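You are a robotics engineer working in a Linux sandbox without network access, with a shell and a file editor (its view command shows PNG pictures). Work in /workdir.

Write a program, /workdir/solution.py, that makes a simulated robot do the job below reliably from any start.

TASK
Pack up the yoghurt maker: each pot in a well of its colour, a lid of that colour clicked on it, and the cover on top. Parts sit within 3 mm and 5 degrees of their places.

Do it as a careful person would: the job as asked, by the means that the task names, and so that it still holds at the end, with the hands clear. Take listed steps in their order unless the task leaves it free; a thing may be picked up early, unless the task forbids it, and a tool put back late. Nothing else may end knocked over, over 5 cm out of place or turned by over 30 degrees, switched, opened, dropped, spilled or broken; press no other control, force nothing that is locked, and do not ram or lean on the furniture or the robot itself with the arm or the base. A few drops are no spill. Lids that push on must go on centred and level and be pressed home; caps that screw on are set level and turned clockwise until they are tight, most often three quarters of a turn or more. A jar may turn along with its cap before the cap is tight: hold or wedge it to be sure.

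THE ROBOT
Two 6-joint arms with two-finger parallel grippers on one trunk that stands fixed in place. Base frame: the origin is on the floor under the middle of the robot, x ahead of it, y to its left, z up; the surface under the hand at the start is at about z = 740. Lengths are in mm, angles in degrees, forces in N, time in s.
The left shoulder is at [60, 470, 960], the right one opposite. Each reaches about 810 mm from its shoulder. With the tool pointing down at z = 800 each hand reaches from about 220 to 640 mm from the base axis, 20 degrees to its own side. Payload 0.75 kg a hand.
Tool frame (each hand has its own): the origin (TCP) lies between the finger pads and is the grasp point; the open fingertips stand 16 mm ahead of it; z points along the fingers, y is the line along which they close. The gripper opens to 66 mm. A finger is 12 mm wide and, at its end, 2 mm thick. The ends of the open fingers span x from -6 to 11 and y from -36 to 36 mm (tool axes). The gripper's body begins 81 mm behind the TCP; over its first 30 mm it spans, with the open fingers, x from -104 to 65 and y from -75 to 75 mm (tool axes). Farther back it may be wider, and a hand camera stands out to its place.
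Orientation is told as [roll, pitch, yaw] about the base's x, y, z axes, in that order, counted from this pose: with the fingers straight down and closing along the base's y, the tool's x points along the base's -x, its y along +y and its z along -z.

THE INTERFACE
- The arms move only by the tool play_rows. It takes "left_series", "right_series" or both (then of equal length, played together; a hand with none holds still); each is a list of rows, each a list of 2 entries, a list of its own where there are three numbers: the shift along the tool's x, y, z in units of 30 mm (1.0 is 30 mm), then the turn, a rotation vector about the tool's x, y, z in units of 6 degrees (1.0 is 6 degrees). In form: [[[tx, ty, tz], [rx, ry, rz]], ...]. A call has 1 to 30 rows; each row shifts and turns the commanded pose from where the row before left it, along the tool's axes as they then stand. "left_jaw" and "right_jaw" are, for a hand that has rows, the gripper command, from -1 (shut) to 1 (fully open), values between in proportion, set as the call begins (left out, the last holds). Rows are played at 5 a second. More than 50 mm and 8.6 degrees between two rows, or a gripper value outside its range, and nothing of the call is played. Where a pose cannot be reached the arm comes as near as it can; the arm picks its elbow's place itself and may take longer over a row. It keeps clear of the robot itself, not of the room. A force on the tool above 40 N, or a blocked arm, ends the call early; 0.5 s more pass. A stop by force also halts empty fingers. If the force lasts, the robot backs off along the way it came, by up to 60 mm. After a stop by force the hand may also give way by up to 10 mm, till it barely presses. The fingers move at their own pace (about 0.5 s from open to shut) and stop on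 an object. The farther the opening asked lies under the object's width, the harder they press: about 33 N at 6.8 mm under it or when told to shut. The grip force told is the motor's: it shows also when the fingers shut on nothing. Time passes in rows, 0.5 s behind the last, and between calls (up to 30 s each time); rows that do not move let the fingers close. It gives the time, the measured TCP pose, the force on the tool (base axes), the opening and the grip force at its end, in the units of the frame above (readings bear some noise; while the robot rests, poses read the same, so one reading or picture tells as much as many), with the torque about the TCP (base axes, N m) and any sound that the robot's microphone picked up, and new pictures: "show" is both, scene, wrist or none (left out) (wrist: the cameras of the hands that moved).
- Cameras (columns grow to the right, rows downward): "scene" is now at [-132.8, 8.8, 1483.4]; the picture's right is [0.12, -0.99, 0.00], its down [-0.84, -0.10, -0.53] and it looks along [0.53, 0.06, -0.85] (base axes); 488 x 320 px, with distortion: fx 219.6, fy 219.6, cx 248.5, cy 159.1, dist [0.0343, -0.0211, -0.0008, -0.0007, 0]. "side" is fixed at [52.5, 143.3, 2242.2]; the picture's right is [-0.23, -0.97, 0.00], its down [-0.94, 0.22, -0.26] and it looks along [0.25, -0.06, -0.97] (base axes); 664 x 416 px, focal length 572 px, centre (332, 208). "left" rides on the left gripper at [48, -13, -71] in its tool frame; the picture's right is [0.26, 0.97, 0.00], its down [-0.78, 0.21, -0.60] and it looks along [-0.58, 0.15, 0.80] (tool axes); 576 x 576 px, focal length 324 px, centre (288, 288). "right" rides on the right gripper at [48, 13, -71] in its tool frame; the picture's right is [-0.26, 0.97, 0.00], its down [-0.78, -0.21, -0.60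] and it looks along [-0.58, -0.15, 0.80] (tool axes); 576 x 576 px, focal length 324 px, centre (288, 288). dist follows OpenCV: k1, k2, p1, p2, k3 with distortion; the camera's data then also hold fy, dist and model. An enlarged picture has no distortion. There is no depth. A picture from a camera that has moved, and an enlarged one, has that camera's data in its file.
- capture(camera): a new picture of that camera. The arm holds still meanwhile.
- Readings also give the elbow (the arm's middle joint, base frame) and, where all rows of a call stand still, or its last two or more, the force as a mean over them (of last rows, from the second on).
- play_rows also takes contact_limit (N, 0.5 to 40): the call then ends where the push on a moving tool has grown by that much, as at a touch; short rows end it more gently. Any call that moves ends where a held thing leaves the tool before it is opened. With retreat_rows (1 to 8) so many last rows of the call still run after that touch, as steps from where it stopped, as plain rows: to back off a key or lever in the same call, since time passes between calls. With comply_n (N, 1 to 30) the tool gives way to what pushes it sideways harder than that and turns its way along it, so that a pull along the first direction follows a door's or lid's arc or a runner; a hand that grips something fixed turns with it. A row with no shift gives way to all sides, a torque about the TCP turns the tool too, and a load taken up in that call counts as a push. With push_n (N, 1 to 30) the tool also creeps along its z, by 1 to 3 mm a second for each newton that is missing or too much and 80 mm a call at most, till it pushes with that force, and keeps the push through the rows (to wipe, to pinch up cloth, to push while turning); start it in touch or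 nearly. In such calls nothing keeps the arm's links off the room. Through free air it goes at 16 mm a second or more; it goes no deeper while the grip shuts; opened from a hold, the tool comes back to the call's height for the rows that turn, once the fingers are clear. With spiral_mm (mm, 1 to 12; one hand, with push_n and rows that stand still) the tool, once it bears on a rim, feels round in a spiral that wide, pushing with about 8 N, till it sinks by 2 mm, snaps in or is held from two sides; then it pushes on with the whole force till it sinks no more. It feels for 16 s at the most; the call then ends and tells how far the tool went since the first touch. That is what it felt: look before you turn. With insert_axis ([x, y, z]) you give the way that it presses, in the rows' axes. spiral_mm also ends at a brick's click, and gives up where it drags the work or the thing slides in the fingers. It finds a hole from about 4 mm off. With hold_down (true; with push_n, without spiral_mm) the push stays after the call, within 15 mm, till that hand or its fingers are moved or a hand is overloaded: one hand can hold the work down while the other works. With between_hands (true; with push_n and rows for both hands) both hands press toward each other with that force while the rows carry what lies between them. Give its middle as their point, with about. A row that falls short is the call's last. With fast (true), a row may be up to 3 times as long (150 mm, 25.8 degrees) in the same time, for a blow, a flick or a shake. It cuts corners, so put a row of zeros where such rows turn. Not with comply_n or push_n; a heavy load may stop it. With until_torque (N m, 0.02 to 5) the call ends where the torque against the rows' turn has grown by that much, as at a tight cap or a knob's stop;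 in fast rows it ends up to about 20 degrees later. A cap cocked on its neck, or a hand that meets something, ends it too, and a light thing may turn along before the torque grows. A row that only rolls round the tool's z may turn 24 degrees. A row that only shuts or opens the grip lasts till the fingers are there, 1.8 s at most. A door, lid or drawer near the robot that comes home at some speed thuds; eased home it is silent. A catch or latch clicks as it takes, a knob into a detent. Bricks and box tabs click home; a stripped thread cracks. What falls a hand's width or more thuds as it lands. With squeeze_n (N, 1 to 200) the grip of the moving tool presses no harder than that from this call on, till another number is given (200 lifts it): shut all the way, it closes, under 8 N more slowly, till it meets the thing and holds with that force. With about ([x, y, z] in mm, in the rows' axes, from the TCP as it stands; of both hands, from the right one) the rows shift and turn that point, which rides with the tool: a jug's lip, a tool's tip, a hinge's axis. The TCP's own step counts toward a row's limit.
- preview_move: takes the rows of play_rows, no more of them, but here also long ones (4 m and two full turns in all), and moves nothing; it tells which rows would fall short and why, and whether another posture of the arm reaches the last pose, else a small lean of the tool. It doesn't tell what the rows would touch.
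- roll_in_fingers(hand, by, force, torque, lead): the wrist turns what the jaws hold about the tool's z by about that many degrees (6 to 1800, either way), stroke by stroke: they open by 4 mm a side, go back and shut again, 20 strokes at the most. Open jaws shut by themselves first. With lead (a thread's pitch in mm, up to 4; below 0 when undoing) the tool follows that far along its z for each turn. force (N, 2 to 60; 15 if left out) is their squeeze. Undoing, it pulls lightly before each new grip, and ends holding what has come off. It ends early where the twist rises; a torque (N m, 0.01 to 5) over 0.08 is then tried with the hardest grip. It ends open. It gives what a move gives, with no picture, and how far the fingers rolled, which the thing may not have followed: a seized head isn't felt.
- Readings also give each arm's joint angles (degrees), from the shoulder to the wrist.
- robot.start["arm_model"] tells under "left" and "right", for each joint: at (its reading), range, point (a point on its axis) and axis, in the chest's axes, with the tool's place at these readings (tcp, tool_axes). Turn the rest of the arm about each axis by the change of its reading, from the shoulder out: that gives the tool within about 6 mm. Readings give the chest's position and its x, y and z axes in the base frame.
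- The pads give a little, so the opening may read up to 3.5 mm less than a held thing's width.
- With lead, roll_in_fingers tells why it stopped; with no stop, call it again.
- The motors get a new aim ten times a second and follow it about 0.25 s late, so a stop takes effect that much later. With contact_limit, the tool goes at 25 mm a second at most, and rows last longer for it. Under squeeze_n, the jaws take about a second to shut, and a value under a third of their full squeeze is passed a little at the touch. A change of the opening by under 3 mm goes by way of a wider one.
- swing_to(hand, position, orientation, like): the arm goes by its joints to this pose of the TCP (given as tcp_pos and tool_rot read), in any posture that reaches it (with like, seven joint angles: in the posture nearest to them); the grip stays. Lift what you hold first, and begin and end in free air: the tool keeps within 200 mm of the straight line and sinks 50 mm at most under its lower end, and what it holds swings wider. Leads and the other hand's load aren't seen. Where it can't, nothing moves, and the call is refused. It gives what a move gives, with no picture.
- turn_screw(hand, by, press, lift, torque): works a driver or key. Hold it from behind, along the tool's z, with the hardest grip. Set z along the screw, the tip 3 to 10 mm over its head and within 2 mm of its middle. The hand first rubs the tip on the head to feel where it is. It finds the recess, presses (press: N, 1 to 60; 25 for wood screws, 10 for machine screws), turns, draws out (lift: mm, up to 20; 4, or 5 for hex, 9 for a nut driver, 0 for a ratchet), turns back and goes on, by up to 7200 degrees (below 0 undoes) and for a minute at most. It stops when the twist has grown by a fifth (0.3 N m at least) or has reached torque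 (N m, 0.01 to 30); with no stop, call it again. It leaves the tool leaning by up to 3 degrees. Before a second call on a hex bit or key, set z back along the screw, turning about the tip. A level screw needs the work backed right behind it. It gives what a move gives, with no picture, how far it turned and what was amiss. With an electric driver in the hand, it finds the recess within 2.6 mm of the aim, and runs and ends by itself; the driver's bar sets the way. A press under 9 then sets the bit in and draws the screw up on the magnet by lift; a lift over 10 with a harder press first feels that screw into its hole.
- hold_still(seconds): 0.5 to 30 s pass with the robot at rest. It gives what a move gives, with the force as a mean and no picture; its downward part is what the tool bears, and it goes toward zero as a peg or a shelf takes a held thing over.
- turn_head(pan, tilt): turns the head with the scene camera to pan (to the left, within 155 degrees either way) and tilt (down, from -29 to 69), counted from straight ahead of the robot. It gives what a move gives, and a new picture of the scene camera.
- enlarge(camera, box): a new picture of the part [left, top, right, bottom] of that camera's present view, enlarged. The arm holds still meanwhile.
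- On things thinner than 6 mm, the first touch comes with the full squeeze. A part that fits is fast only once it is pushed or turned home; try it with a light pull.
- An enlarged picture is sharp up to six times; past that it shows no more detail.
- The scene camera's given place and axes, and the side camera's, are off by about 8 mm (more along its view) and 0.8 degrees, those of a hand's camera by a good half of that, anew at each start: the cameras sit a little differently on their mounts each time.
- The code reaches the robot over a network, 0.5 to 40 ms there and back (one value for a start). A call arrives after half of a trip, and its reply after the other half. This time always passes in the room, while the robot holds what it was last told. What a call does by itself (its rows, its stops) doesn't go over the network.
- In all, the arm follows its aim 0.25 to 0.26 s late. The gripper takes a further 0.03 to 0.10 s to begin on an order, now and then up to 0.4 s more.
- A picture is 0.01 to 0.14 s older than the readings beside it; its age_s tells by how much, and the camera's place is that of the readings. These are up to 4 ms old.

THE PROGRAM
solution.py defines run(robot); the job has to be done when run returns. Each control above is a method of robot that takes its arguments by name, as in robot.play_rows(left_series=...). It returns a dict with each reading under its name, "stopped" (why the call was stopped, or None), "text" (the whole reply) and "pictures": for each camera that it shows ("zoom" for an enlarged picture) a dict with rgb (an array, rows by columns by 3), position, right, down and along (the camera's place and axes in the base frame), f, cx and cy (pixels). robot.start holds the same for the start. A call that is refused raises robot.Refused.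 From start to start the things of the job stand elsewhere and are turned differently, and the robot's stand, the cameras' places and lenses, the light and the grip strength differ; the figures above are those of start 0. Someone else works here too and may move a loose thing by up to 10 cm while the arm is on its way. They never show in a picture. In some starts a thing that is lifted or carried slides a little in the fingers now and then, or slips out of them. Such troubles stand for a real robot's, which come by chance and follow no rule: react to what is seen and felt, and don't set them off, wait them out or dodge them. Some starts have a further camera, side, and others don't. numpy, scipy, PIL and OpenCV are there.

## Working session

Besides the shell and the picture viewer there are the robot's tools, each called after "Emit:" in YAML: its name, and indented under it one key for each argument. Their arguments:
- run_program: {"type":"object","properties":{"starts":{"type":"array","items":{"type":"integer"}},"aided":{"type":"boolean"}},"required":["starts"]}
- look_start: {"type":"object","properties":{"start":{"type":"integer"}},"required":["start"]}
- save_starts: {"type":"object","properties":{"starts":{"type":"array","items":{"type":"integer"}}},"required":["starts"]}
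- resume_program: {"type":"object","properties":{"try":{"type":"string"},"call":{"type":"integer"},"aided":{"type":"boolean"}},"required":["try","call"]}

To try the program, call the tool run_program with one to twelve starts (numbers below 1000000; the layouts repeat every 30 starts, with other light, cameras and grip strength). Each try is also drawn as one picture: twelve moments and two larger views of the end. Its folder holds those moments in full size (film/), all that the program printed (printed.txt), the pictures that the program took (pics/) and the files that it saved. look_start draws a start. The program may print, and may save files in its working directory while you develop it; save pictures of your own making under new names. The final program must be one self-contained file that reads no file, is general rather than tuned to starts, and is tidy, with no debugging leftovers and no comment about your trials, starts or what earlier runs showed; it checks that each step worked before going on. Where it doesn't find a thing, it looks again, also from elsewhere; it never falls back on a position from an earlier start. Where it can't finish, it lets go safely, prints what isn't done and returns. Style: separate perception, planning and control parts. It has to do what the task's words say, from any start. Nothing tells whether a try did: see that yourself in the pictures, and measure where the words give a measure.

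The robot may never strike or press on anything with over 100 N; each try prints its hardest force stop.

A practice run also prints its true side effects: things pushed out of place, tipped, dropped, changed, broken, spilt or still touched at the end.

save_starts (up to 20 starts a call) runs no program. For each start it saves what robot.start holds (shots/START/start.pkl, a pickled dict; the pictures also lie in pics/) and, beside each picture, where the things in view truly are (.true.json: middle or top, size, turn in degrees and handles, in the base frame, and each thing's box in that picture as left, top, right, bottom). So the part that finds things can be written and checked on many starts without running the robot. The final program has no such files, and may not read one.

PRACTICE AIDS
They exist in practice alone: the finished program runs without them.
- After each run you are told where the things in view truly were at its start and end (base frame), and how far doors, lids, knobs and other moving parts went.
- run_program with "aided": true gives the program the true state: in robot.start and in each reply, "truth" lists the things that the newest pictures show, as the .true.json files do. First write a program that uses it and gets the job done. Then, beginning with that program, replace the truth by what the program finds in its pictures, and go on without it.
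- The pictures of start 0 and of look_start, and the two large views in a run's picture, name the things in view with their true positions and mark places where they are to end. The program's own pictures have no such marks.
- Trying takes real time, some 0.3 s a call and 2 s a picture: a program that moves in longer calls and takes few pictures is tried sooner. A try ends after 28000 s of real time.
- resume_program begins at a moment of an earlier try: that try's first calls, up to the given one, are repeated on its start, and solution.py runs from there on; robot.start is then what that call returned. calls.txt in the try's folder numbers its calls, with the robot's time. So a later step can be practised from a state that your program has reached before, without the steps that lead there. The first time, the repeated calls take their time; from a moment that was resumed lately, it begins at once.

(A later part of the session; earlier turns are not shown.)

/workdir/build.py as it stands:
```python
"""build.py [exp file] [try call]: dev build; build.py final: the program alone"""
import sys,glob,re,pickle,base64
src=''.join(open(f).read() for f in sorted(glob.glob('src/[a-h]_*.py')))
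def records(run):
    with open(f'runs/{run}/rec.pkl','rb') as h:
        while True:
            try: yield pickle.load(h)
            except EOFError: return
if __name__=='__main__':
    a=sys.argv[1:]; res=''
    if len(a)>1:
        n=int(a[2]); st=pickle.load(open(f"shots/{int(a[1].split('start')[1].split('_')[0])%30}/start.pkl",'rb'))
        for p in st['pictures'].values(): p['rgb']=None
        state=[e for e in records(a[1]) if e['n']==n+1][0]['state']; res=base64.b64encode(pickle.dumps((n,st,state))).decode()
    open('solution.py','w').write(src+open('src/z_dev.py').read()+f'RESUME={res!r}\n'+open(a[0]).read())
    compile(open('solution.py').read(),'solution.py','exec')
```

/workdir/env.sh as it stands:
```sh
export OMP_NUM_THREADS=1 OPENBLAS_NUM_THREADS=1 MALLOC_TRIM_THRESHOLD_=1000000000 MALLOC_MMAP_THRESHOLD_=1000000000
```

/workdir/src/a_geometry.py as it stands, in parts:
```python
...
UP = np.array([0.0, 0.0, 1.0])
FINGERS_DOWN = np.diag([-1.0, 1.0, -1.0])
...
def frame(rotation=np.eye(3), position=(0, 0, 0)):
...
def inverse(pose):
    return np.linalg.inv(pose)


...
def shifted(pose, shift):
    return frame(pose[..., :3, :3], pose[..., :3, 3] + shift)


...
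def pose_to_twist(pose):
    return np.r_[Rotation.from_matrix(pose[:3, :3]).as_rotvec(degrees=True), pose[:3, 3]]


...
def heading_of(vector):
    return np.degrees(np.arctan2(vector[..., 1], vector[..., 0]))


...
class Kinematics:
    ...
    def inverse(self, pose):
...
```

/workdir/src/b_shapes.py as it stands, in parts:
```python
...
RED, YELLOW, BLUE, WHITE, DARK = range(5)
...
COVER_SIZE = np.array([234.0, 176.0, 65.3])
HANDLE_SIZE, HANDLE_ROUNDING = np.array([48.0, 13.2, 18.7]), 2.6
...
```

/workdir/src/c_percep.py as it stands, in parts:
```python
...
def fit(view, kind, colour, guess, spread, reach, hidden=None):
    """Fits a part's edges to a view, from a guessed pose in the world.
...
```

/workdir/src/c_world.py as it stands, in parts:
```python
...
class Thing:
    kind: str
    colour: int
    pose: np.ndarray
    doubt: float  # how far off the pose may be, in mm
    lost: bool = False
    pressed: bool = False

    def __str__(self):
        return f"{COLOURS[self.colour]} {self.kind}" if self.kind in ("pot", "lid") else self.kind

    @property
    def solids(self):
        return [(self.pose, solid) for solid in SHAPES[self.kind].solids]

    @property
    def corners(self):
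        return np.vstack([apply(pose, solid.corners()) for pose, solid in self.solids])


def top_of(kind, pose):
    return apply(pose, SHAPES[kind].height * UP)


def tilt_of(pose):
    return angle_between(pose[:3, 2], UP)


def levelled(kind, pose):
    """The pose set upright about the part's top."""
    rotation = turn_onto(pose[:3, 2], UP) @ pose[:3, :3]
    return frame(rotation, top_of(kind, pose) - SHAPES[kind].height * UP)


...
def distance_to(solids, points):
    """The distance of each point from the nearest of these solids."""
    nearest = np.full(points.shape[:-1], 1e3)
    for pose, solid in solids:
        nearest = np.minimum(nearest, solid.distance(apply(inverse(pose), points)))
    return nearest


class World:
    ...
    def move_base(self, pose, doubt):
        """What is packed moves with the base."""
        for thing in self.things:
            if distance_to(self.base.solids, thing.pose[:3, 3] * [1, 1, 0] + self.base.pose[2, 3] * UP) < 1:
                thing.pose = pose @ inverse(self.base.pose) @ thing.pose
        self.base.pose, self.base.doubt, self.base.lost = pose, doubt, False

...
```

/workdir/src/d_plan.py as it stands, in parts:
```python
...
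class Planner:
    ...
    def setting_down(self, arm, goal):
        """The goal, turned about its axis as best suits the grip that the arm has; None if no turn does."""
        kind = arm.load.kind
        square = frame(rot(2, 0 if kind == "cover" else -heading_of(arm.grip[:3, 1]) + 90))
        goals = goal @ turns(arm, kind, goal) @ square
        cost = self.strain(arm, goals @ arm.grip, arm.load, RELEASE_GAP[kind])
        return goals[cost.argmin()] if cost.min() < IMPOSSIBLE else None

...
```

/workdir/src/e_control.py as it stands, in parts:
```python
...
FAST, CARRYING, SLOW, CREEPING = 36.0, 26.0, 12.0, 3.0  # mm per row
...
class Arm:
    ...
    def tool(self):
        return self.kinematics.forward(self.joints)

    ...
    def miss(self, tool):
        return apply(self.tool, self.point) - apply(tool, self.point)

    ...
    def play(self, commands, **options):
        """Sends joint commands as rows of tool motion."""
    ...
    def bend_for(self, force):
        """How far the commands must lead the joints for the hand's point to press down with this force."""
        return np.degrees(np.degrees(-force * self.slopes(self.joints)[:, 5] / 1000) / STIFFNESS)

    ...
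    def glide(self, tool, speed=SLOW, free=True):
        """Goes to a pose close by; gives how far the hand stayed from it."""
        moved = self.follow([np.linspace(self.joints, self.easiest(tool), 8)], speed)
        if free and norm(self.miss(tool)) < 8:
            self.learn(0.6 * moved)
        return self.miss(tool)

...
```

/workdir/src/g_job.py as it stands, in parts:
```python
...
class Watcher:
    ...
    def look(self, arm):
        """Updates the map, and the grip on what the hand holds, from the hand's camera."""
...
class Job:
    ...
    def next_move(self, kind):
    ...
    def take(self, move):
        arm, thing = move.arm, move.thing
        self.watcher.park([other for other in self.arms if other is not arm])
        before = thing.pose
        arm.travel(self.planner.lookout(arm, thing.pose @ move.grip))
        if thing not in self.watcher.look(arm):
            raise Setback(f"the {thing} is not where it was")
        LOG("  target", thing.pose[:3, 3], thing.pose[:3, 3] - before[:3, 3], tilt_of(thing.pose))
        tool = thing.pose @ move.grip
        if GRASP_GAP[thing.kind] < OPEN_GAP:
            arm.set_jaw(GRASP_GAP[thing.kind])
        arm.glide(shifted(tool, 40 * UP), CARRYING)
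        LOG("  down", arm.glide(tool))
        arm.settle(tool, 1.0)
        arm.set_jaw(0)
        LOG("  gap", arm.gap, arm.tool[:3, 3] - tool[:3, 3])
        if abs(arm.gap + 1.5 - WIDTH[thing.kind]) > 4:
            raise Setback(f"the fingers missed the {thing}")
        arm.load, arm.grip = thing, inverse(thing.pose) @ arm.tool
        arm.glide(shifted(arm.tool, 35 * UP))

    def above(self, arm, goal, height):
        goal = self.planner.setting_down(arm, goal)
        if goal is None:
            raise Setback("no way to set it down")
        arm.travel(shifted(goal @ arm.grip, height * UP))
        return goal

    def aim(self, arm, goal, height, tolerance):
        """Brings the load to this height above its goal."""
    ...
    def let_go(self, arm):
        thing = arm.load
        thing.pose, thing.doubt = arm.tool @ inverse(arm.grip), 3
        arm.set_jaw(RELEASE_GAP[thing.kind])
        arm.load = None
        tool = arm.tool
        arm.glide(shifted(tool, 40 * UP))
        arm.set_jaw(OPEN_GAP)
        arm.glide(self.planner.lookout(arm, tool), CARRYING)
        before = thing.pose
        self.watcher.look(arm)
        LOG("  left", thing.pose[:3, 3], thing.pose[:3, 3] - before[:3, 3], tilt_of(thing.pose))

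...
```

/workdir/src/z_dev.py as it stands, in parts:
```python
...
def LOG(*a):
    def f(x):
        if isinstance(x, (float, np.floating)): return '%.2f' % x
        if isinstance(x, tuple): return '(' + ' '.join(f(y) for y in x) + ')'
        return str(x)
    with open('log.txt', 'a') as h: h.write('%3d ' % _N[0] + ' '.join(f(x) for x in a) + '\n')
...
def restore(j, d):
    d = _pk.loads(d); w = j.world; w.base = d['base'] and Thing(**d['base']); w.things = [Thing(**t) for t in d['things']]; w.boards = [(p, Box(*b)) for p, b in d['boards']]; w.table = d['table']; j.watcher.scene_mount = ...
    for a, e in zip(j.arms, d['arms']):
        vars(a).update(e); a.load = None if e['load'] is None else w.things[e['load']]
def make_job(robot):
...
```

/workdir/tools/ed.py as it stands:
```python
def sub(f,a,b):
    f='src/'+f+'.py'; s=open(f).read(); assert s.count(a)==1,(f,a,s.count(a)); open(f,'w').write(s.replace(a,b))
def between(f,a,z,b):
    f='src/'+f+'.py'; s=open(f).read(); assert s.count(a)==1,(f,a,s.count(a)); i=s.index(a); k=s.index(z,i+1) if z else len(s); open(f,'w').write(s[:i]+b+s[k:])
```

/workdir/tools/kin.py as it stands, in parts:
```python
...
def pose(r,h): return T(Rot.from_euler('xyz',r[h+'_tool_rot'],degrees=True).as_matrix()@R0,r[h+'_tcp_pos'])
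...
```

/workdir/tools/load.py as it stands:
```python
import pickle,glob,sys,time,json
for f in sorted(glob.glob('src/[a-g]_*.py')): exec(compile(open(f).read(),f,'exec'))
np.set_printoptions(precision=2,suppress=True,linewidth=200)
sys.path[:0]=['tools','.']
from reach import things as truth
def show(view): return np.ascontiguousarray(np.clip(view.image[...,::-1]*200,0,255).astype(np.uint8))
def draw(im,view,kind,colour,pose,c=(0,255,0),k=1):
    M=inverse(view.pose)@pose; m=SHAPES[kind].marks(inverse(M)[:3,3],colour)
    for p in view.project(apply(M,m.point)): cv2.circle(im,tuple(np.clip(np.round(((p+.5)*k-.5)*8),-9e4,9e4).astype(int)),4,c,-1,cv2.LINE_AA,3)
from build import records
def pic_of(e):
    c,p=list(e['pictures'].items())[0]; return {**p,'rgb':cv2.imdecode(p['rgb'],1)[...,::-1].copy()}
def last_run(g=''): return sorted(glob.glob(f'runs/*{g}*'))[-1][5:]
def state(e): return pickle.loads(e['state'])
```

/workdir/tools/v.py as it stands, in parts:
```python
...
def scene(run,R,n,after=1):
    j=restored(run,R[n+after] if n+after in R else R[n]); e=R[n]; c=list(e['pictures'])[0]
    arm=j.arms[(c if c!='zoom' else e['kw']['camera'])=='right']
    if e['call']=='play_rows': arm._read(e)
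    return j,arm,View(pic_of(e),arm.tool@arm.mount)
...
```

```bash
cd /workdir && ./L 013 | grep -v "^right_\|^chest\|^head\|elbow"
```

```text
105   look 5 [] [-0.01  0.1  -0.09  0.2 ]
105 MOVE left yellow lid 0 True 1.39 7.00
107   look 1 [] 
107   target [624.92 318.8  738.61] [-0.96  0.12  0.62] 0.00
109   down [ 1.14 -0.4   1.53]
113   gap 55.30 [ 1.69 -1.16 -0.65]
116   in hand [-0.66 -0.21 -0.01  0.93 -1.04  0.46] (0.69 0.98)
116   look 3 [] [ 0.07 -0.39 -1.48 -1.76]
116 pot [ -1.4    0.42 -64.13]
117   aim [ 0.91 -0.26  1.69]
118   settled 1 [ 0.37  0.15 14.59]
119 10 [ 0.53 -0.63 10.21] 55.30 [1.2 0.6 1.8] 0.63 {} []
120 7 [ 0.55 -0.93  7.51] 55.30 [ 2.3 -0.1  2.8] 0.65 {} []
121 4 [ 0.55 -0.82  5.02] 55.30 [ 1.8 -1.5  2.4] 0.65 {} []
122 1 [ 0.67 -0.52  3.72] 55.30 [ 2.1 -0.1  7.2] 0.69 {} []
123   in hand [-1.12 -0.98  0.05 -1.6  -0.05  1.  ] (0.70 0.71)
123   look 2 [] 
124 F3 [-1.57  0.7  -1.94] 55.30 [ 2.4 -0.5  3.3] 1.67 {} []
125 F6 [-1.38  0.7  -3.43] 55.30 [ 2.2 -0.4  4.7] 1.67 {} ['heard: snap']
126 F9 [-1.7   0.91 -3.52] 55.30 [-1.4  1.6  7.7] 1.62 {} []
127 F12 [-1.68  0.9  -3.63] 55.30 [ 1.8  0.1 12.7] 1.67 {} []
128 F15 [-1.7   1.01 -3.62] 55.30 [-0.9  2.3 13.4] 1.62 {} []
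129 F18 [-1.7   1.01 -3.72] 55.30 [ 3.3 -0.3 16. ] 1.62 {} []
130 F22 [-1.7   1.01 -3.72] 55.30 [ 2.1 -0.1 18.3] 1.62 {} []
131 F26 [-1.71  1.1  -3.82] 55.30 [ 3.  -1.3 22.9] 1.62 {} []
132 F30 [-1.71  1.1  -3.92] 55.30 [ 7.  -1.7 26.6] 1.62 {} []
132 time_s: 243.3
left_tcp_pos: [509.6, 258.7, 839.5]
left_tool_rot: [0.9, -6.8, -19.0]
left_wrist_force: [7.0, -1.7, 26.6]
left_torque: [-0.08, 0.0, -0.02]
left_finger_gap: 55.3
left_finger_force: 32.9
left_joint angles: [25.9, 32.3, 0.0, 86.4, -2.1, 54.8, 8.0]
left joints allow a turn about the tool's z of: [180.0, -160.0]
133 back [-1.68  0.99 -3.53] 55.30 [ 1.  -0.2  4.1] 1.67 {} []
134   in hand [ 0.59  1.2  -0.01  1.56 -0.03 -0.74] (0.67 0.77)
134   look 2 [] [-0.08 -0.75  0.04 -0.21]
139   look 5 [] [-0.1   1.1   0.1   0.21]
139   left [505.25 257.07 820.67] [ 0.06 -1.09 -0.18] 0.01
139 MOVE left blue lid 2 True 1.28 -0.00
141   look 2 [] 
141   target [412.27  38.13 745.45] [-1.04  0.14 -2.69] 0.01
143   down [-0.08 -0.48 -0.43]
144   gap 55.50 [-0.5  -0.68 -0.92]
147   in hand [-0.7  -0.31 -0.   -0.76 -0.21  1.63] (0.68 0.82)
147   look 2 [] [ 0.09 -0.29  1.59  1.78]
147 pot [  1.51   0.36 -60.64]
148   aim [-0.25 -0.34  1.02]
148   settled 0 [-0.25 -0.34 15.02]
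149 10 [-1.43 -0.19  9.47] 54.90 [-2.7  0.3  1. ] 1.05 {} []
150 7 [-0.32 -0.38  6.96] 54.90 [0.7 0.6 2.5] 0.93 {} []
151 4 [-0.71  0.27  3.88] 54.90 [-1.9 -0.3  2.2] 0.83 {} []
152 1 [-0.09  0.17  1.38] 54.90 [ 0.5 -0.5  3.3] 0.82 {} []
153   in hand [ 0.73  0.5   0.03 -0.08  0.09  0.3 ] (0.68 0.79)
153   look 1 [] [ 0.11 -0.56 -0.26 -0.12]
154 F3 [0.15 0.72 0.08] 54.90 [ 3.7 -0.2  6.7] 1.02 {} ['heard: snap']
155 F6 [ 0.07  0.73 -0.13] 54.90 [-0.5  0.2  9.1] 0.94 {} []
156 F9 [ 0.07  0.73 -0.23] 54.90 [ 3.9 -0.3 12.5] 0.94 {} []
157 F12 [ 0.07  0.73 -0.23] 54.90 [ 1.8  0.3 14.5] 0.94 {} []
158 F15 [-0.    0.73 -0.33] 54.90 [ 5.  -1.5 16.6] 0.87 {} []
159 F18 [-0.1   0.85 -0.33] 54.90 [ 2.5  0.5 18.1] 0.80 {} []
160 F22 [-0.12  0.76 -0.33] 54.90 [-3.9  0.8 21.4] 0.88 {} []
161 F26 [-0.12  0.86 -0.43] 54.90 [-1.5  1.6 24.7] 0.88 {} []
162 F30 [-0.23  0.76 -0.63] 54.90 [ 1.5 -0.9 29.2] 0.88 {} []
162 time_s: 287.3
left_tcp_pos: [511.1, 399.3, 837.0]
left_tool_rot: [0.0, 0.6, -13.5]
left_wrist_force: [1.5, -0.9, 29.2]
left_torque: [-0.03, -0.07, -0.03]
left_finger_gap: 54.9
left_finger_force: 31.9
left_joint angles: [8.9, 29.9, 0.0, 90.9, 0.0, 59.8, -4.6]
left joints allow a turn about the tool's z of: [170.0, -180.0]
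163 back [-0.46  0.54 -0.12] 54.90 [-4.3  0.7  4.2] 1.02 {} []
164   in hand [-0.31 -1.21 -0.18 -0.04 -0.06 -0.16] (0.69 0.83)
164   look 1 [] [-0.03  0.06  0.01 -0.29]
169   look 3 [] [-0.13  1.01  0.08  0.47]
169   left [506.29 397.11 820.37] [ 0.38 -0.88 -0.27] 0.00
```

```bash
cd /workdir && . ./env.sh
python tools/v.py 013 107 116 123 141 147 169
```

```text
(no output)
```

View /workdir/views/a.png

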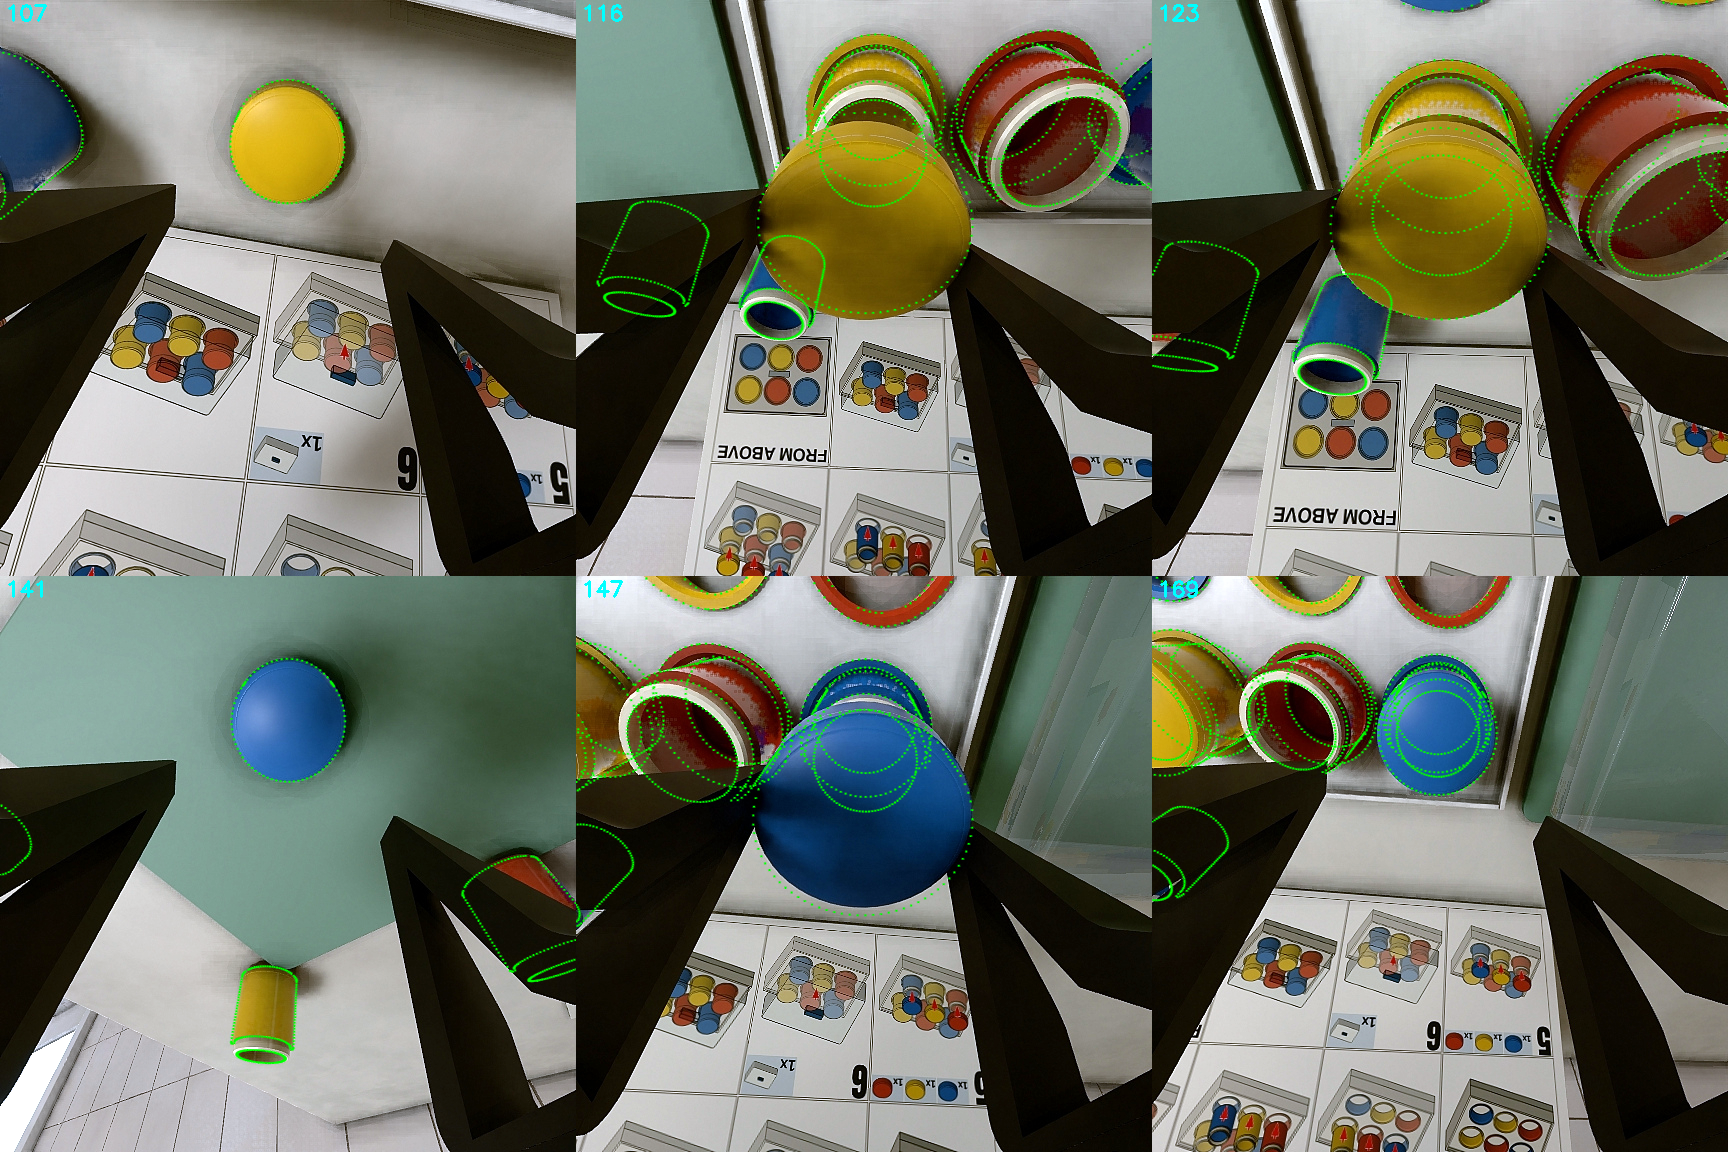

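```bash
cd /workdir && . ./env.sh && cat > /tmp/a.py <<'EOF'
exec(open('tools/v.py').read())
run=last_run('013'); R={e['n']:e for e in records(run)}; ims=[]
for n in (116,147):
    j,arm,v=scene(run,R,n,0)
    im=cv2.resize(np.clip(show(v)*1.3,0,255).astype(np.uint8),None,fx=3,fy=3,interpolation=cv2.INTER_CUBIC)
    draw(im,v,'lid',arm.load.colour,arm.tool@inverse(arm.grip),k=3)
    ims.append(im[80*3:350*3,160*3:420*3]); print(pose_to_twist(inverse(arm.grip)), (inverse(v.pose)@arm.tool@inverse(arm.grip))[:3,3])
cv2.imwrite('views/a.png',np.hstack(ims))
EOF
python /tmp/a.py
```

```text
[  -7.82 -172.46    0.61    5.64    1.02   17.9 ] [  1.19 -20.58  97.72]
[ -77.4  -162.44   -0.14    2.72    0.77   17.36] [  0.21 -18.04  98.94]
```

View /workdir/views/a.png

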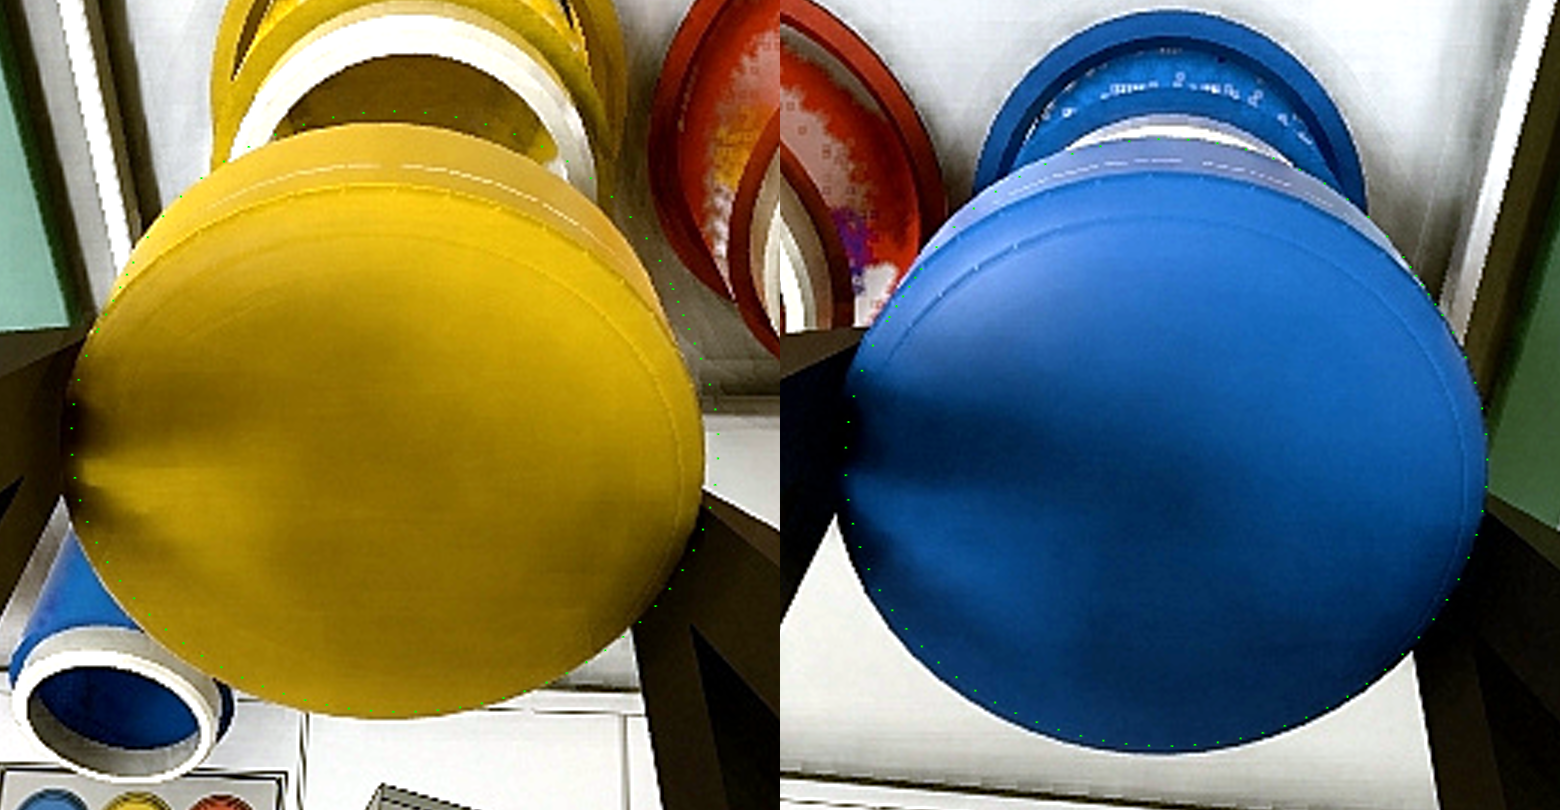

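```bash
cd /workdir && . ./env.sh && sed -n '1,2p;103,107p' runs/013_start1/calls.txt | cut -c1-150; cat > exp8.py <<'EOF'
def run(robot):
    j=make_job(robot); w=j.world; arm=j.arms[0]
    try:
        seat=frame(w.base.pose[:3,:3],[505.6,257.2,820.7]); done=False
        j.watcher.look(arm)
        for off in [(x*s,y*s) for s in (6,5,4,3,2) for x,y in ((1,0),(0,1),(-1,0))]:
            tool=j.aim(arm,shifted(seat,[*off,0]),14,.6)
            def say(t): LOG(off,t,arm.miss(tool)+[*off,0],np.array(arm.reply[arm.side+'_wrist_force']),tilt_of(arm.tool@inverse(arm.grip)),[l for l in arm.reply['text'].split('\n') if 'hear' in l])
            arm.glide(shifted(tool,4*UP),CREEPING,free=False); say(4); c=arm.command
            for F in (5,12):
                arm.play([c+arm.bend_for(F*k) for k in (.4,.7,1,1)]); say('F%d'%F); done|='snap' in arm.reply['text']
            arm.play([c]*2)
            if done: break
            arm.glide(shifted(tool,25*UP)); j.watcher.look(arm)
        j.let_go(arm)
    except Exception: LOG(_tb.format_exc())
EOF
python build.py exp8.py 013_start1 115
```

```text
1 3.1 s play_rows
2 7.6 s play_rows
103 204.0 s play_rows
104 205.6 s play_rows
105 206.3 s play_rows
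106 210.6 s play_rows
107 211.3 s play_rows
```

Emit:
resume_program:
  try: "013_start1"
  call: 115

```text
start 1: the program ran to its end; ended at 285 s after 47 calls; force stops 0; side effects: none; picture: runs/014_start1/film.png
truly, at the start (base frame, mm): yoghurt maker base middle [469.0, 330.0, 767.0], turned -90.0 degrees; yoghurt pot middle [538.0, -20.0, 782.0], turned 39.0 degrees; yoghurt pot middle [330.0, 280.0, 774.0], turned 82.0 degrees; yoghurt pot middle [449.0, 132.0, 782.0], turned -90.0 degrees; yoghurt pot middle [633.0, 189.0, 774.0], turned 161.0 degrees; yoghurt pot middle [606.0, 101.0, 780.0], turned 146.0 degrees; yoghurt pot middle [600.0, -122.0, 778.0], turned 40.0 degrees; clear cover middle [497.0, 620.0, 790.0], turned -90.0 degrees; pot lid middle [434.0, 881.0, 748.0], turned 114.0 degrees; pot lid middle [626.0, 322.0, 748.0], turned 14.0 degrees; pot lid middle [316.0, 619.0, 756.0], turned -63.0 degrees; pot lid middle [415.0, 41.0, 756.0], turned 177.0 degrees; pot lid middle [348.0, -167.0, 748.0], turned 159.0 degrees; pot lid middle [323.0, 533.0, 756.0], turned -90.0 degrees; parts board middle [449.0, 40.0, 744.0], turned -90.0 degrees; yoghurt maker leaflet middle [786.0, 323.0, 873.0], turned -92.0 degrees
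truly, at the end (base frame, mm): yoghurt maker base middle [469.0, 330.0, 767.0], turned -90.0 degrees; yoghurt pot middle [509.0, 329.0, 796.0], turned 37.0 degrees; yoghurt pot middle [508.0, 260.0, 796.0], turned 71.0 degrees; yoghurt pot middle [507.0, 400.0, 796.0], turned -88.0 degrees; yoghurt pot middle [633.0, 189.0, 774.0], turned 161.0 degrees; yoghurt pot middle [606.0, 101.0, 780.0], turned 146.0 degrees; yoghurt pot middle [600.0, -122.0, 778.0], turned 40.0 degrees; clear cover middle [497.0, 620.0, 790.0], turned -90.0 degrees; pot lid middle [434.0, 881.0, 748.0], turned 114.0 degrees; pot lid middle [508.0, 260.0, 830.0], turned 5.0 degrees; pot lid middle [316.0, 619.0, 756.0], turned -63.0 degrees; pot lid middle [415.0, 41.0, 756.0], turned 177.0 degrees; pot lid middle [348.0, -167.0, 748.0], turned 159.0 degrees; pot lid middle [323.0, 533.0, 756.0], turned -90.0 degrees; parts board middle [449.0, 40.0, 744.0], turned -90.0 degrees; yoghurt maker leaflet middle [786.0, 323.0, 873.0], turned -92.0 degrees
```

```bash
cd /workdir && ./L 014 | grep -v "aim\|look"
```

```text
116   in hand [-0.72 -0.26 -0.01  1.32 -1.06  0.62] (0.70 0.95)
118   settled 1 [ 0.37  0.27 14.05]
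119 (6 0) 4 [ 7.26 -0.48  8.66] [ 2.2 -0.2  8.1] 0.80 []
120 (6 0) F5 [ 7.52 -0.39  7.85] [ 3.1 -0.1 10.8] 0.96 []
121 (6 0) F12 [ 6.54 -0.59  5.77] [ 4.9 -1.5 13.9] 0.87 []
124   in hand [ 0.2   9.28 -0.02 -1.45  0.11  0.31] (0.68 0.88)
128   settled 3 [-0.42  0.49 13.76]
129 (0 6) 4 [-0.1   5.05  8.88] [-3.1  0.1  6.7] 1.16 []
130 (0 6) F5 [0.13 5.14 8.68] [-4.9  1.7 12.2] 1.22 []
131 (0 6) F12 [-0.14  5.52  8.58] [-2.   0.3 17.8] 1.19 []
134   in hand [ 0.21 -0.22  0.04  0.01 -0.    0.12] (0.69 0.95)
136   settled 1 [-0.46 -0.35 14.88]
137 (-6 0) 4 [-4.47 -0.89  8.99] [-1.2  1.2  7.7] 0.63 []
138 (-6 0) F5 [-4.32 -1.    8.69] [ 2.1 -1.  14. ] 0.81 []
139 (-6 0) F12 [-5.02 -0.34  7.9 ] [-1.3 -0.5 17.2] 0.41 []
142   in hand [ 0.42 -2.49 -0.03  0.33 -0.01  0.29] (0.69 0.90)
143   settled 0 [ 0.12 -0.34 14.1 ]
144 (5 0) 4 [ 6.76 -1.02  9.01] [-8.6  3.3  5.1] 0.63 []
145 (5 0) F5 [ 7.07 -1.12  8.52] [-6.6  3.2  7.7] 0.68 []
146 (5 0) F12 [ 7.55 -0.8   6.03] [-1.   0.6 12.2] 0.69 []
149   in hand [ 0.82  8.07  0.   -1.22  0.18  0.41] (0.70 0.86)
153   settled 3 [ 0.66 -0.2  14.11]
154 (0 5) 4 [1.31 4.1  9.13] [-5.5  4.4  5.2] 1.18 []
155 (0 5) F5 [0.56 2.98 6.93] [-1.3  0.9  6.8] 0.91 []
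156 (0 5) F12 [-2.08  3.05  1.54] [ 4.8 -2.9  6.4] 0.58 ['heard: snap']
162   left [506.08 257.41 820.78] [ 2.65 -2.08 -1.36] 0.03
```

```bash
cd /workdir && . ./env.sh
python - <<'EOF'
exec(open('tools/ed.py').read())
sub('c_world','''            if distance_to(self.base.solids, thing.pose[:3, 3] * [1, 1, 0] + self.base.pose[2, 3] * UP) < 1:''','''            if distance_to(self.base.solids, thing.pose[:3, 3] * [1, 1, 0] + self.base.pose[2, 3] * UP) < 1 and not thing.held:''')
sub('c_world','    pressed: bool = False\n','    held: bool = False\n    clicked: bool = False\n')
sub('g_job','        arm.load, arm.grip = thing, inverse(thing.pose) @ arm.tool\n','        arm.load, arm.grip, thing.held = thing, inverse(thing.pose) @ arm.tool, True\n')
sub('g_job','        arm.load = None\n','        arm.load, thing.held = None, False\n')
sub('z_dev',"w.base = d['base'] and Thing(**d['base']); w.things = [Thing(**t) for t in d['things']]","T = lambda t: Thing(**{k: v for k, v in t.items() if k in Thing.__dataclass_fields__}); w.base = d['base'] and T(d['base']); w.things = [T(t) for t in d['things']]")
EOF
cat > exp9.py <<'EOF'
def run(robot):
    j=make_job(robot); w=j.world; arm=j.arms[0]
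    try:
        j.watcher.look(arm)
        move,_,direct=j.next_move('cover'); LOG('MOVE',move.arm.side,move.cost,np.degrees(np.arcsin(-move.grip[2,0])))
        j.take(move); LOG(arm.reply['text']); j.watcher.look(arm); goal=j.above(arm,w.seat('cover'),75); j.watcher.look(arm)
        seat=w.seat('cover')@inverse(w.seat('cover'))@goal
        arm.glide(shifted(seat@arm.grip,40*UP)); j.watcher.look(arm); seat=j.planner.setting_down(arm,w.seat('cover'))
        tool=j.aim(arm,seat,16,.6); j.watcher.look(arm)
        def say(t): LOG(t,pose_to_twist(inverse(seat)@arm.tool@inverse(arm.grip)),np.array(arm.reply[arm.side+'_wrist_force']),[l for l in arm.reply['text'].split('\n') if 'hear' in l])
        for h in (12,9,6,3,0,-3): arm.glide(shifted(tool,h*UP),CREEPING,free=False); say(h)
        j.watcher.look(arm)
        j.let_go(arm)
    except Exception: LOG(_tb.format_exc())
EOF
python build.py exp9.py 014_start1 161
```

```text
(no output)
```

Emit:
resume_program:
  try: "014_start1"
  call: 161

```text
start 1: the program ran to its end; ended at 319 s after 20 calls; force stops 0; side effects: yoghurt cover is still touched; picture: runs/015_start1/film.png
truly, at the start (base frame, mm): yoghurt maker base middle [469.0, 330.0, 767.0], turned -90.0 degrees; yoghurt pot middle [538.0, -20.0, 782.0], turned 39.0 degrees; yoghurt pot middle [330.0, 280.0, 774.0], turned 82.0 degrees; yoghurt pot middle [449.0, 132.0, 782.0], turned -90.0 degrees; yoghurt pot middle [633.0, 189.0, 774.0], turned 161.0 degrees; yoghurt pot middle [606.0, 101.0, 780.0], turned 146.0 degrees; yoghurt pot middle [600.0, -122.0, 778.0], turned 40.0 degrees; clear cover middle [497.0, 620.0, 790.0], turned -90.0 degrees; pot lid middle [434.0, 881.0, 748.0], turned 114.0 degrees;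 pot lid middle [626.0, 322.0, 748.0], turned 14.0 degrees; pot lid middle [316.0, 619.0, 756.0], turned -63.0 degrees; pot lid middle [415.0, 41.0, 756.0], turned 177.0 degrees; pot lid middle [348.0, -167.0, 748.0], turned 159.0 degrees; pot lid middle [323.0, 533.0, 756.0], turned -90.0 degrees; parts board middle [449.0, 40.0, 744.0], turned -90.0 degrees; yoghurt maker leaflet middle [786.0, 323.0, 873.0], turned -92.0 degrees
truly, at the end (base frame, mm): yoghurt maker base middle [469.0, 330.0, 767.0], turned -90.0 degrees; yoghurt pot middle [509.0, 329.0, 796.0], turned 37.0 degrees; yoghurt pot middle [507.0, 261.0, 796.0], turned 73.0 degrees; yoghurt pot middle [507.0, 400.0, 796.0], turned -88.0 degrees; yoghurt pot middle [633.0, 189.0, 774.0], turned 161.0 degrees; yoghurt pot middle [606.0, 101.0, 780.0], turned 146.0 degrees; yoghurt pot middle [600.0, -122.0, 778.0], turned 40.0 degrees; clear cover middle [468.0, 329.0, 852.0], turned 89.0 degrees; pot lid middle [434.0, 881.0, 748.0], turned 114.0 degrees; pot lid middle [507.0, 261.0, 830.0], turned 6.0 degrees; pot lid middle [316.0, 619.0, 756.0], turned -63.0 degrees; pot lid middle [415.0, 41.0, 756.0], turned 177.0 degrees; pot lid middle [348.0, -167.0, 748.0], turned 159.0 degrees; pot lid middle [323.0, 533.0, 756.0], turned -90.0 degrees; yoghurt maker leaflet middle [786.0, 323.0, 873.0], turned -92.0 degrees; parts board middle [449.0, 620.0, 744.0], turned -90.0 degrees
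```

```bash
cd /workdir && ./L 015 | grep -v "^right_\|^chest\|^head\|elbow"
```

```text
162   look 5 [] [-0.04  0.24 -0.29 -0.04]
162 MOVE left 0.88 -0.00
164   look 3 [] 
164   target [495.9  615.66 752.14] [8.16 2.17 3.98] 1.41
167   down [-0.06  0.54  1.86]
168   gap 13.60 [-0.05  0.53  1.37]
169 time_s: 299.7
left_tcp_pos: [495.6, 619.5, 866.2]
left_tool_rot: [2.5, 0.2, 86.5]
left_wrist_force: [-0.1, -1.0, -7.5]
left_torque: [0.04, -0.11, 0.06]
left_finger_gap: 13.6
left_finger_force: 33.1
left_joint angles: [-18.7, 29.0, 0.0, 86.2, -0.7, 67.2, 68.1]
left joints allow a turn about the tool's z of: [240.0, -100.0]
170   in hand [ -3.66   3.17   2.87  -0.83  -3.15 -10.33] (0.36 0.97)
170   look 0 [] 
173   in hand [-2.63  2.58 -2.38 -1.77 -2.88 -5.82] (0.36 0.86)
173   look 0 [] 
175   in hand [ 1.08  0.41 -0.04 -0.93  1.14  1.  ] (0.36 0.69)
175   look 0 [] 
176   aim [ 0.85  0.14 -0.2 ]
180   settled 4 [-0.3  -0.29 14.65]
181   in hand [ 0.96  0.4   0.06 -1.03  1.09  0.52] (0.36 0.57)
181 Traceback (most recent call last):
  File "solution.py", line 1470, in run
    tool=j.aim(arm,seat,16,.6); j.watcher.look(arm)
                                ~~~~~~~~~~~~~~^^^^^
  File "solution.py", line 1320, in look
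    raise Setback(f"the {load} is not where the hand took it")
<run_path>.Setback: the cover is not where the hand took it
```

```bash
cd /workdir && . ./env.sh && python tools/v.py 015 164 170 173 175 181 162
```

```text
(no output)
```

View /workdir/views/a.png

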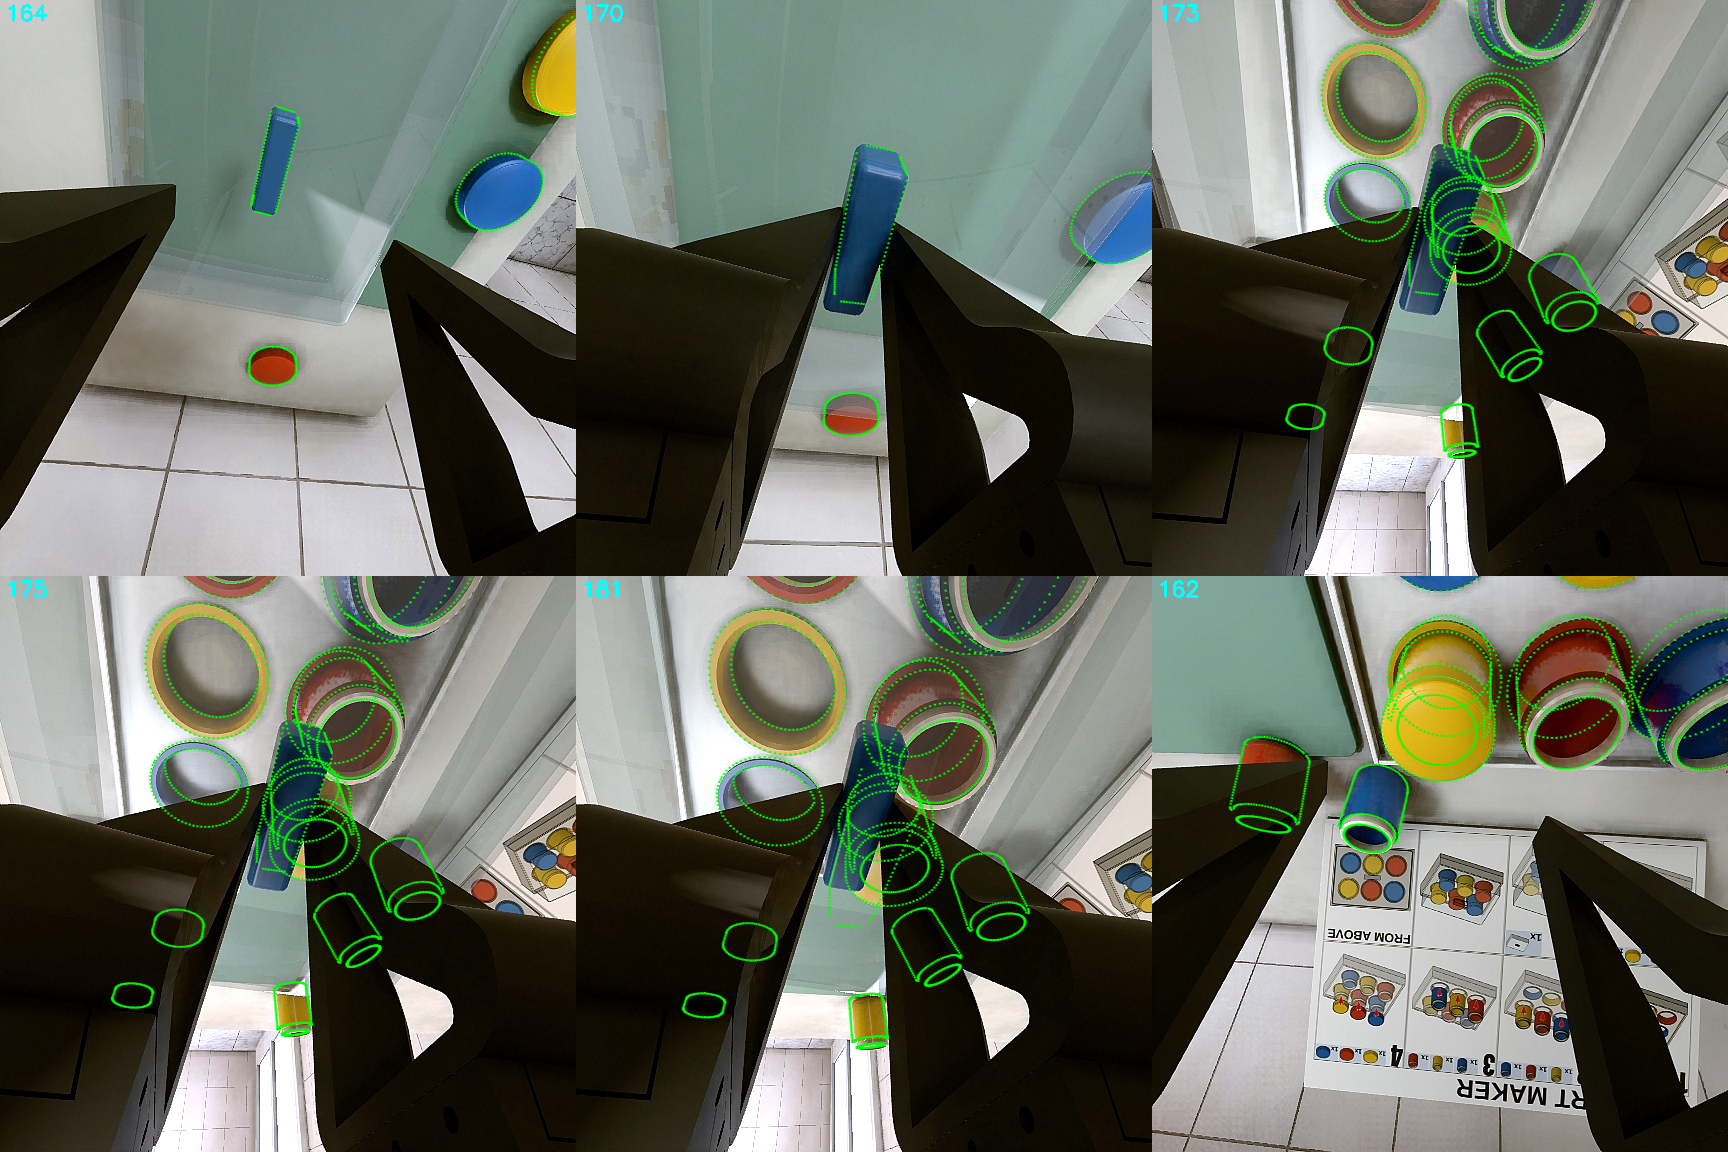

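```bash
cd /workdir && . ./env.sh && cat > /tmp/a.py <<'EOF'
exec(open('tools/v.py').read())
run=last_run('015'); R={e['n']:e for e in records(run)}; ims=[]
j,arm,v1=scene(run,R,164,1); cov=[t for t in j.world.things if t.kind=='cover'][0].pose
j2,arm2,v2=scene(run,R,170,0)
for v,(x,y,w,h,k) in ((v1,(240,95,80,130,7)),(v2,(215,135,150,190,5))):
    im=cv2.resize(np.clip(show(v)*1.5,0,255).astype(np.uint8)[y:y+h,x:x+w],None,fx=k,fy=k,interpolation=cv2.INTER_CUBIC)
    ims.append(im[:910])
cv2.imwrite('views/a.png',np.hstack(ims))
for L,W,H,r in [(48,13.2,18.7,2.6),(50,14,18.7,2.6),(50,14,18,2.6),(50,14,20,2.6),(50,14,18,2),(50,14,18,3),(50,14,16,2),(50,14,22,3),(48,14,18,2)]:
    HANDLE_SIZE=np.array([L,W,H]); HANDLE_ROUNDING=r; COVER_SIZE[2]=84-H
    s=fit(v1,'cover',BLUE,levelled('cover',cov),[.1,.1,5,5,5,8],3)
    g=arm2.tool@inverse(arm2.grip); s2=fit(v2,'cover',BLUE,levelled('cover',g),[1,1,3,5,5,8],3)
    print(L,W,H,r,s.pose[:3,3],heading_of(s.pose[:3,0]),s[2:],'| in tool',top_of('cover',inverse(arm2.tool)@s2.pose),pose_to_twist(inverse(arm2.tool)@s2.pose@frame(FINGERS_DOWN))[:3],s2[2:])
EOF
python /tmp/a.py
```

```text
48 13.2 18.7 2.6 [497.66 615.66 751.57] 90.55159796566385 (np.float64(1.0), np.float64(0.9583333333333334)) | in tool [ 1.55 -0.16  4.02] [ 2.33  0.6  -0.34] (np.float64(0.7291666666666666), np.float64(0.8428571428571429))
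50 14 18.7 2.6 [497.27 617.72 745.2 ] 91.06275698688006 (np.float64(1.0), np.float64(0.89)) | in tool [-0.12  0.05  7.04] [ 2.77  0.73 -0.6 ] (np.float64(0.73), np.float64(0.7671232876712328))
50 14 18 2.6 [497.31 617.55 745.56] 91.11943576573401 (np.float64(1.0), np.float64(0.89)) | in tool [ 0.19 -0.14  6.96] [ 2.11  0.15 -1.11] (np.float64(0.73), np.float64(0.7123287671232876))
50 14 20 2.6 [497.18 618.02 744.54] 90.90505434764378 (np.float64(1.0), np.float64(0.9313725490196079)) | in tool [-0.5   0.23  7.52] [ 2.56  0.7  -0.32] (np.float64(0.7352941176470589), np.float64(0.8))
50 14 18 2 [497.14 618.09 743.83] 90.86750625169857 (np.float64(1.0), np.float64(0.8962264150943396)) | in tool [-0.09 -0.16  7.76] [ 1.78 -0.05 -1.57] (np.float64(0.7547169811320755), np.float64(0.6875))
50 14 18 3 [497.34 617.31 746.38] 91.08679499547382 (np.float64(1.0), np.float64(0.88)) | in tool [ 0.33 -0.07  6.34] [ 2.55  0.51 -0.76] (np.float64(0.73), np.float64(0.7534246575342466))
50 14 16 2 [497.25 617.34 745.38] 90.94569036719243 (np.float64(1.0), np.float64(0.8461538461538461)) | in tool [0.56 0.26 7.22] [ 1.73 -0.43 -0.73] (np.float64(0.7596153846153846), np.float64(0.6708860759493671))
50 14 22 3 [497.04 618.28 744.29] 90.65283604116713 (np.float64(1.0), np.float64(0.9711538461538461)) | in tool [-0.68  0.37  7.9 ] [ 1.64 -0.29  0.06] (np.float64(0.7211538461538461), np.float64(0.8266666666666667))
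48 14 18 2 [497.86 615.74 750.96] 92.15526217551198 (np.float64(1.0), np.float64(0.6730769230769231)) | in tool [ 1.38 -0.19  4.56] [ 2.67  0.73 -2.09] (np.float64(0.75), np.float64(0.6666666666666666))
```

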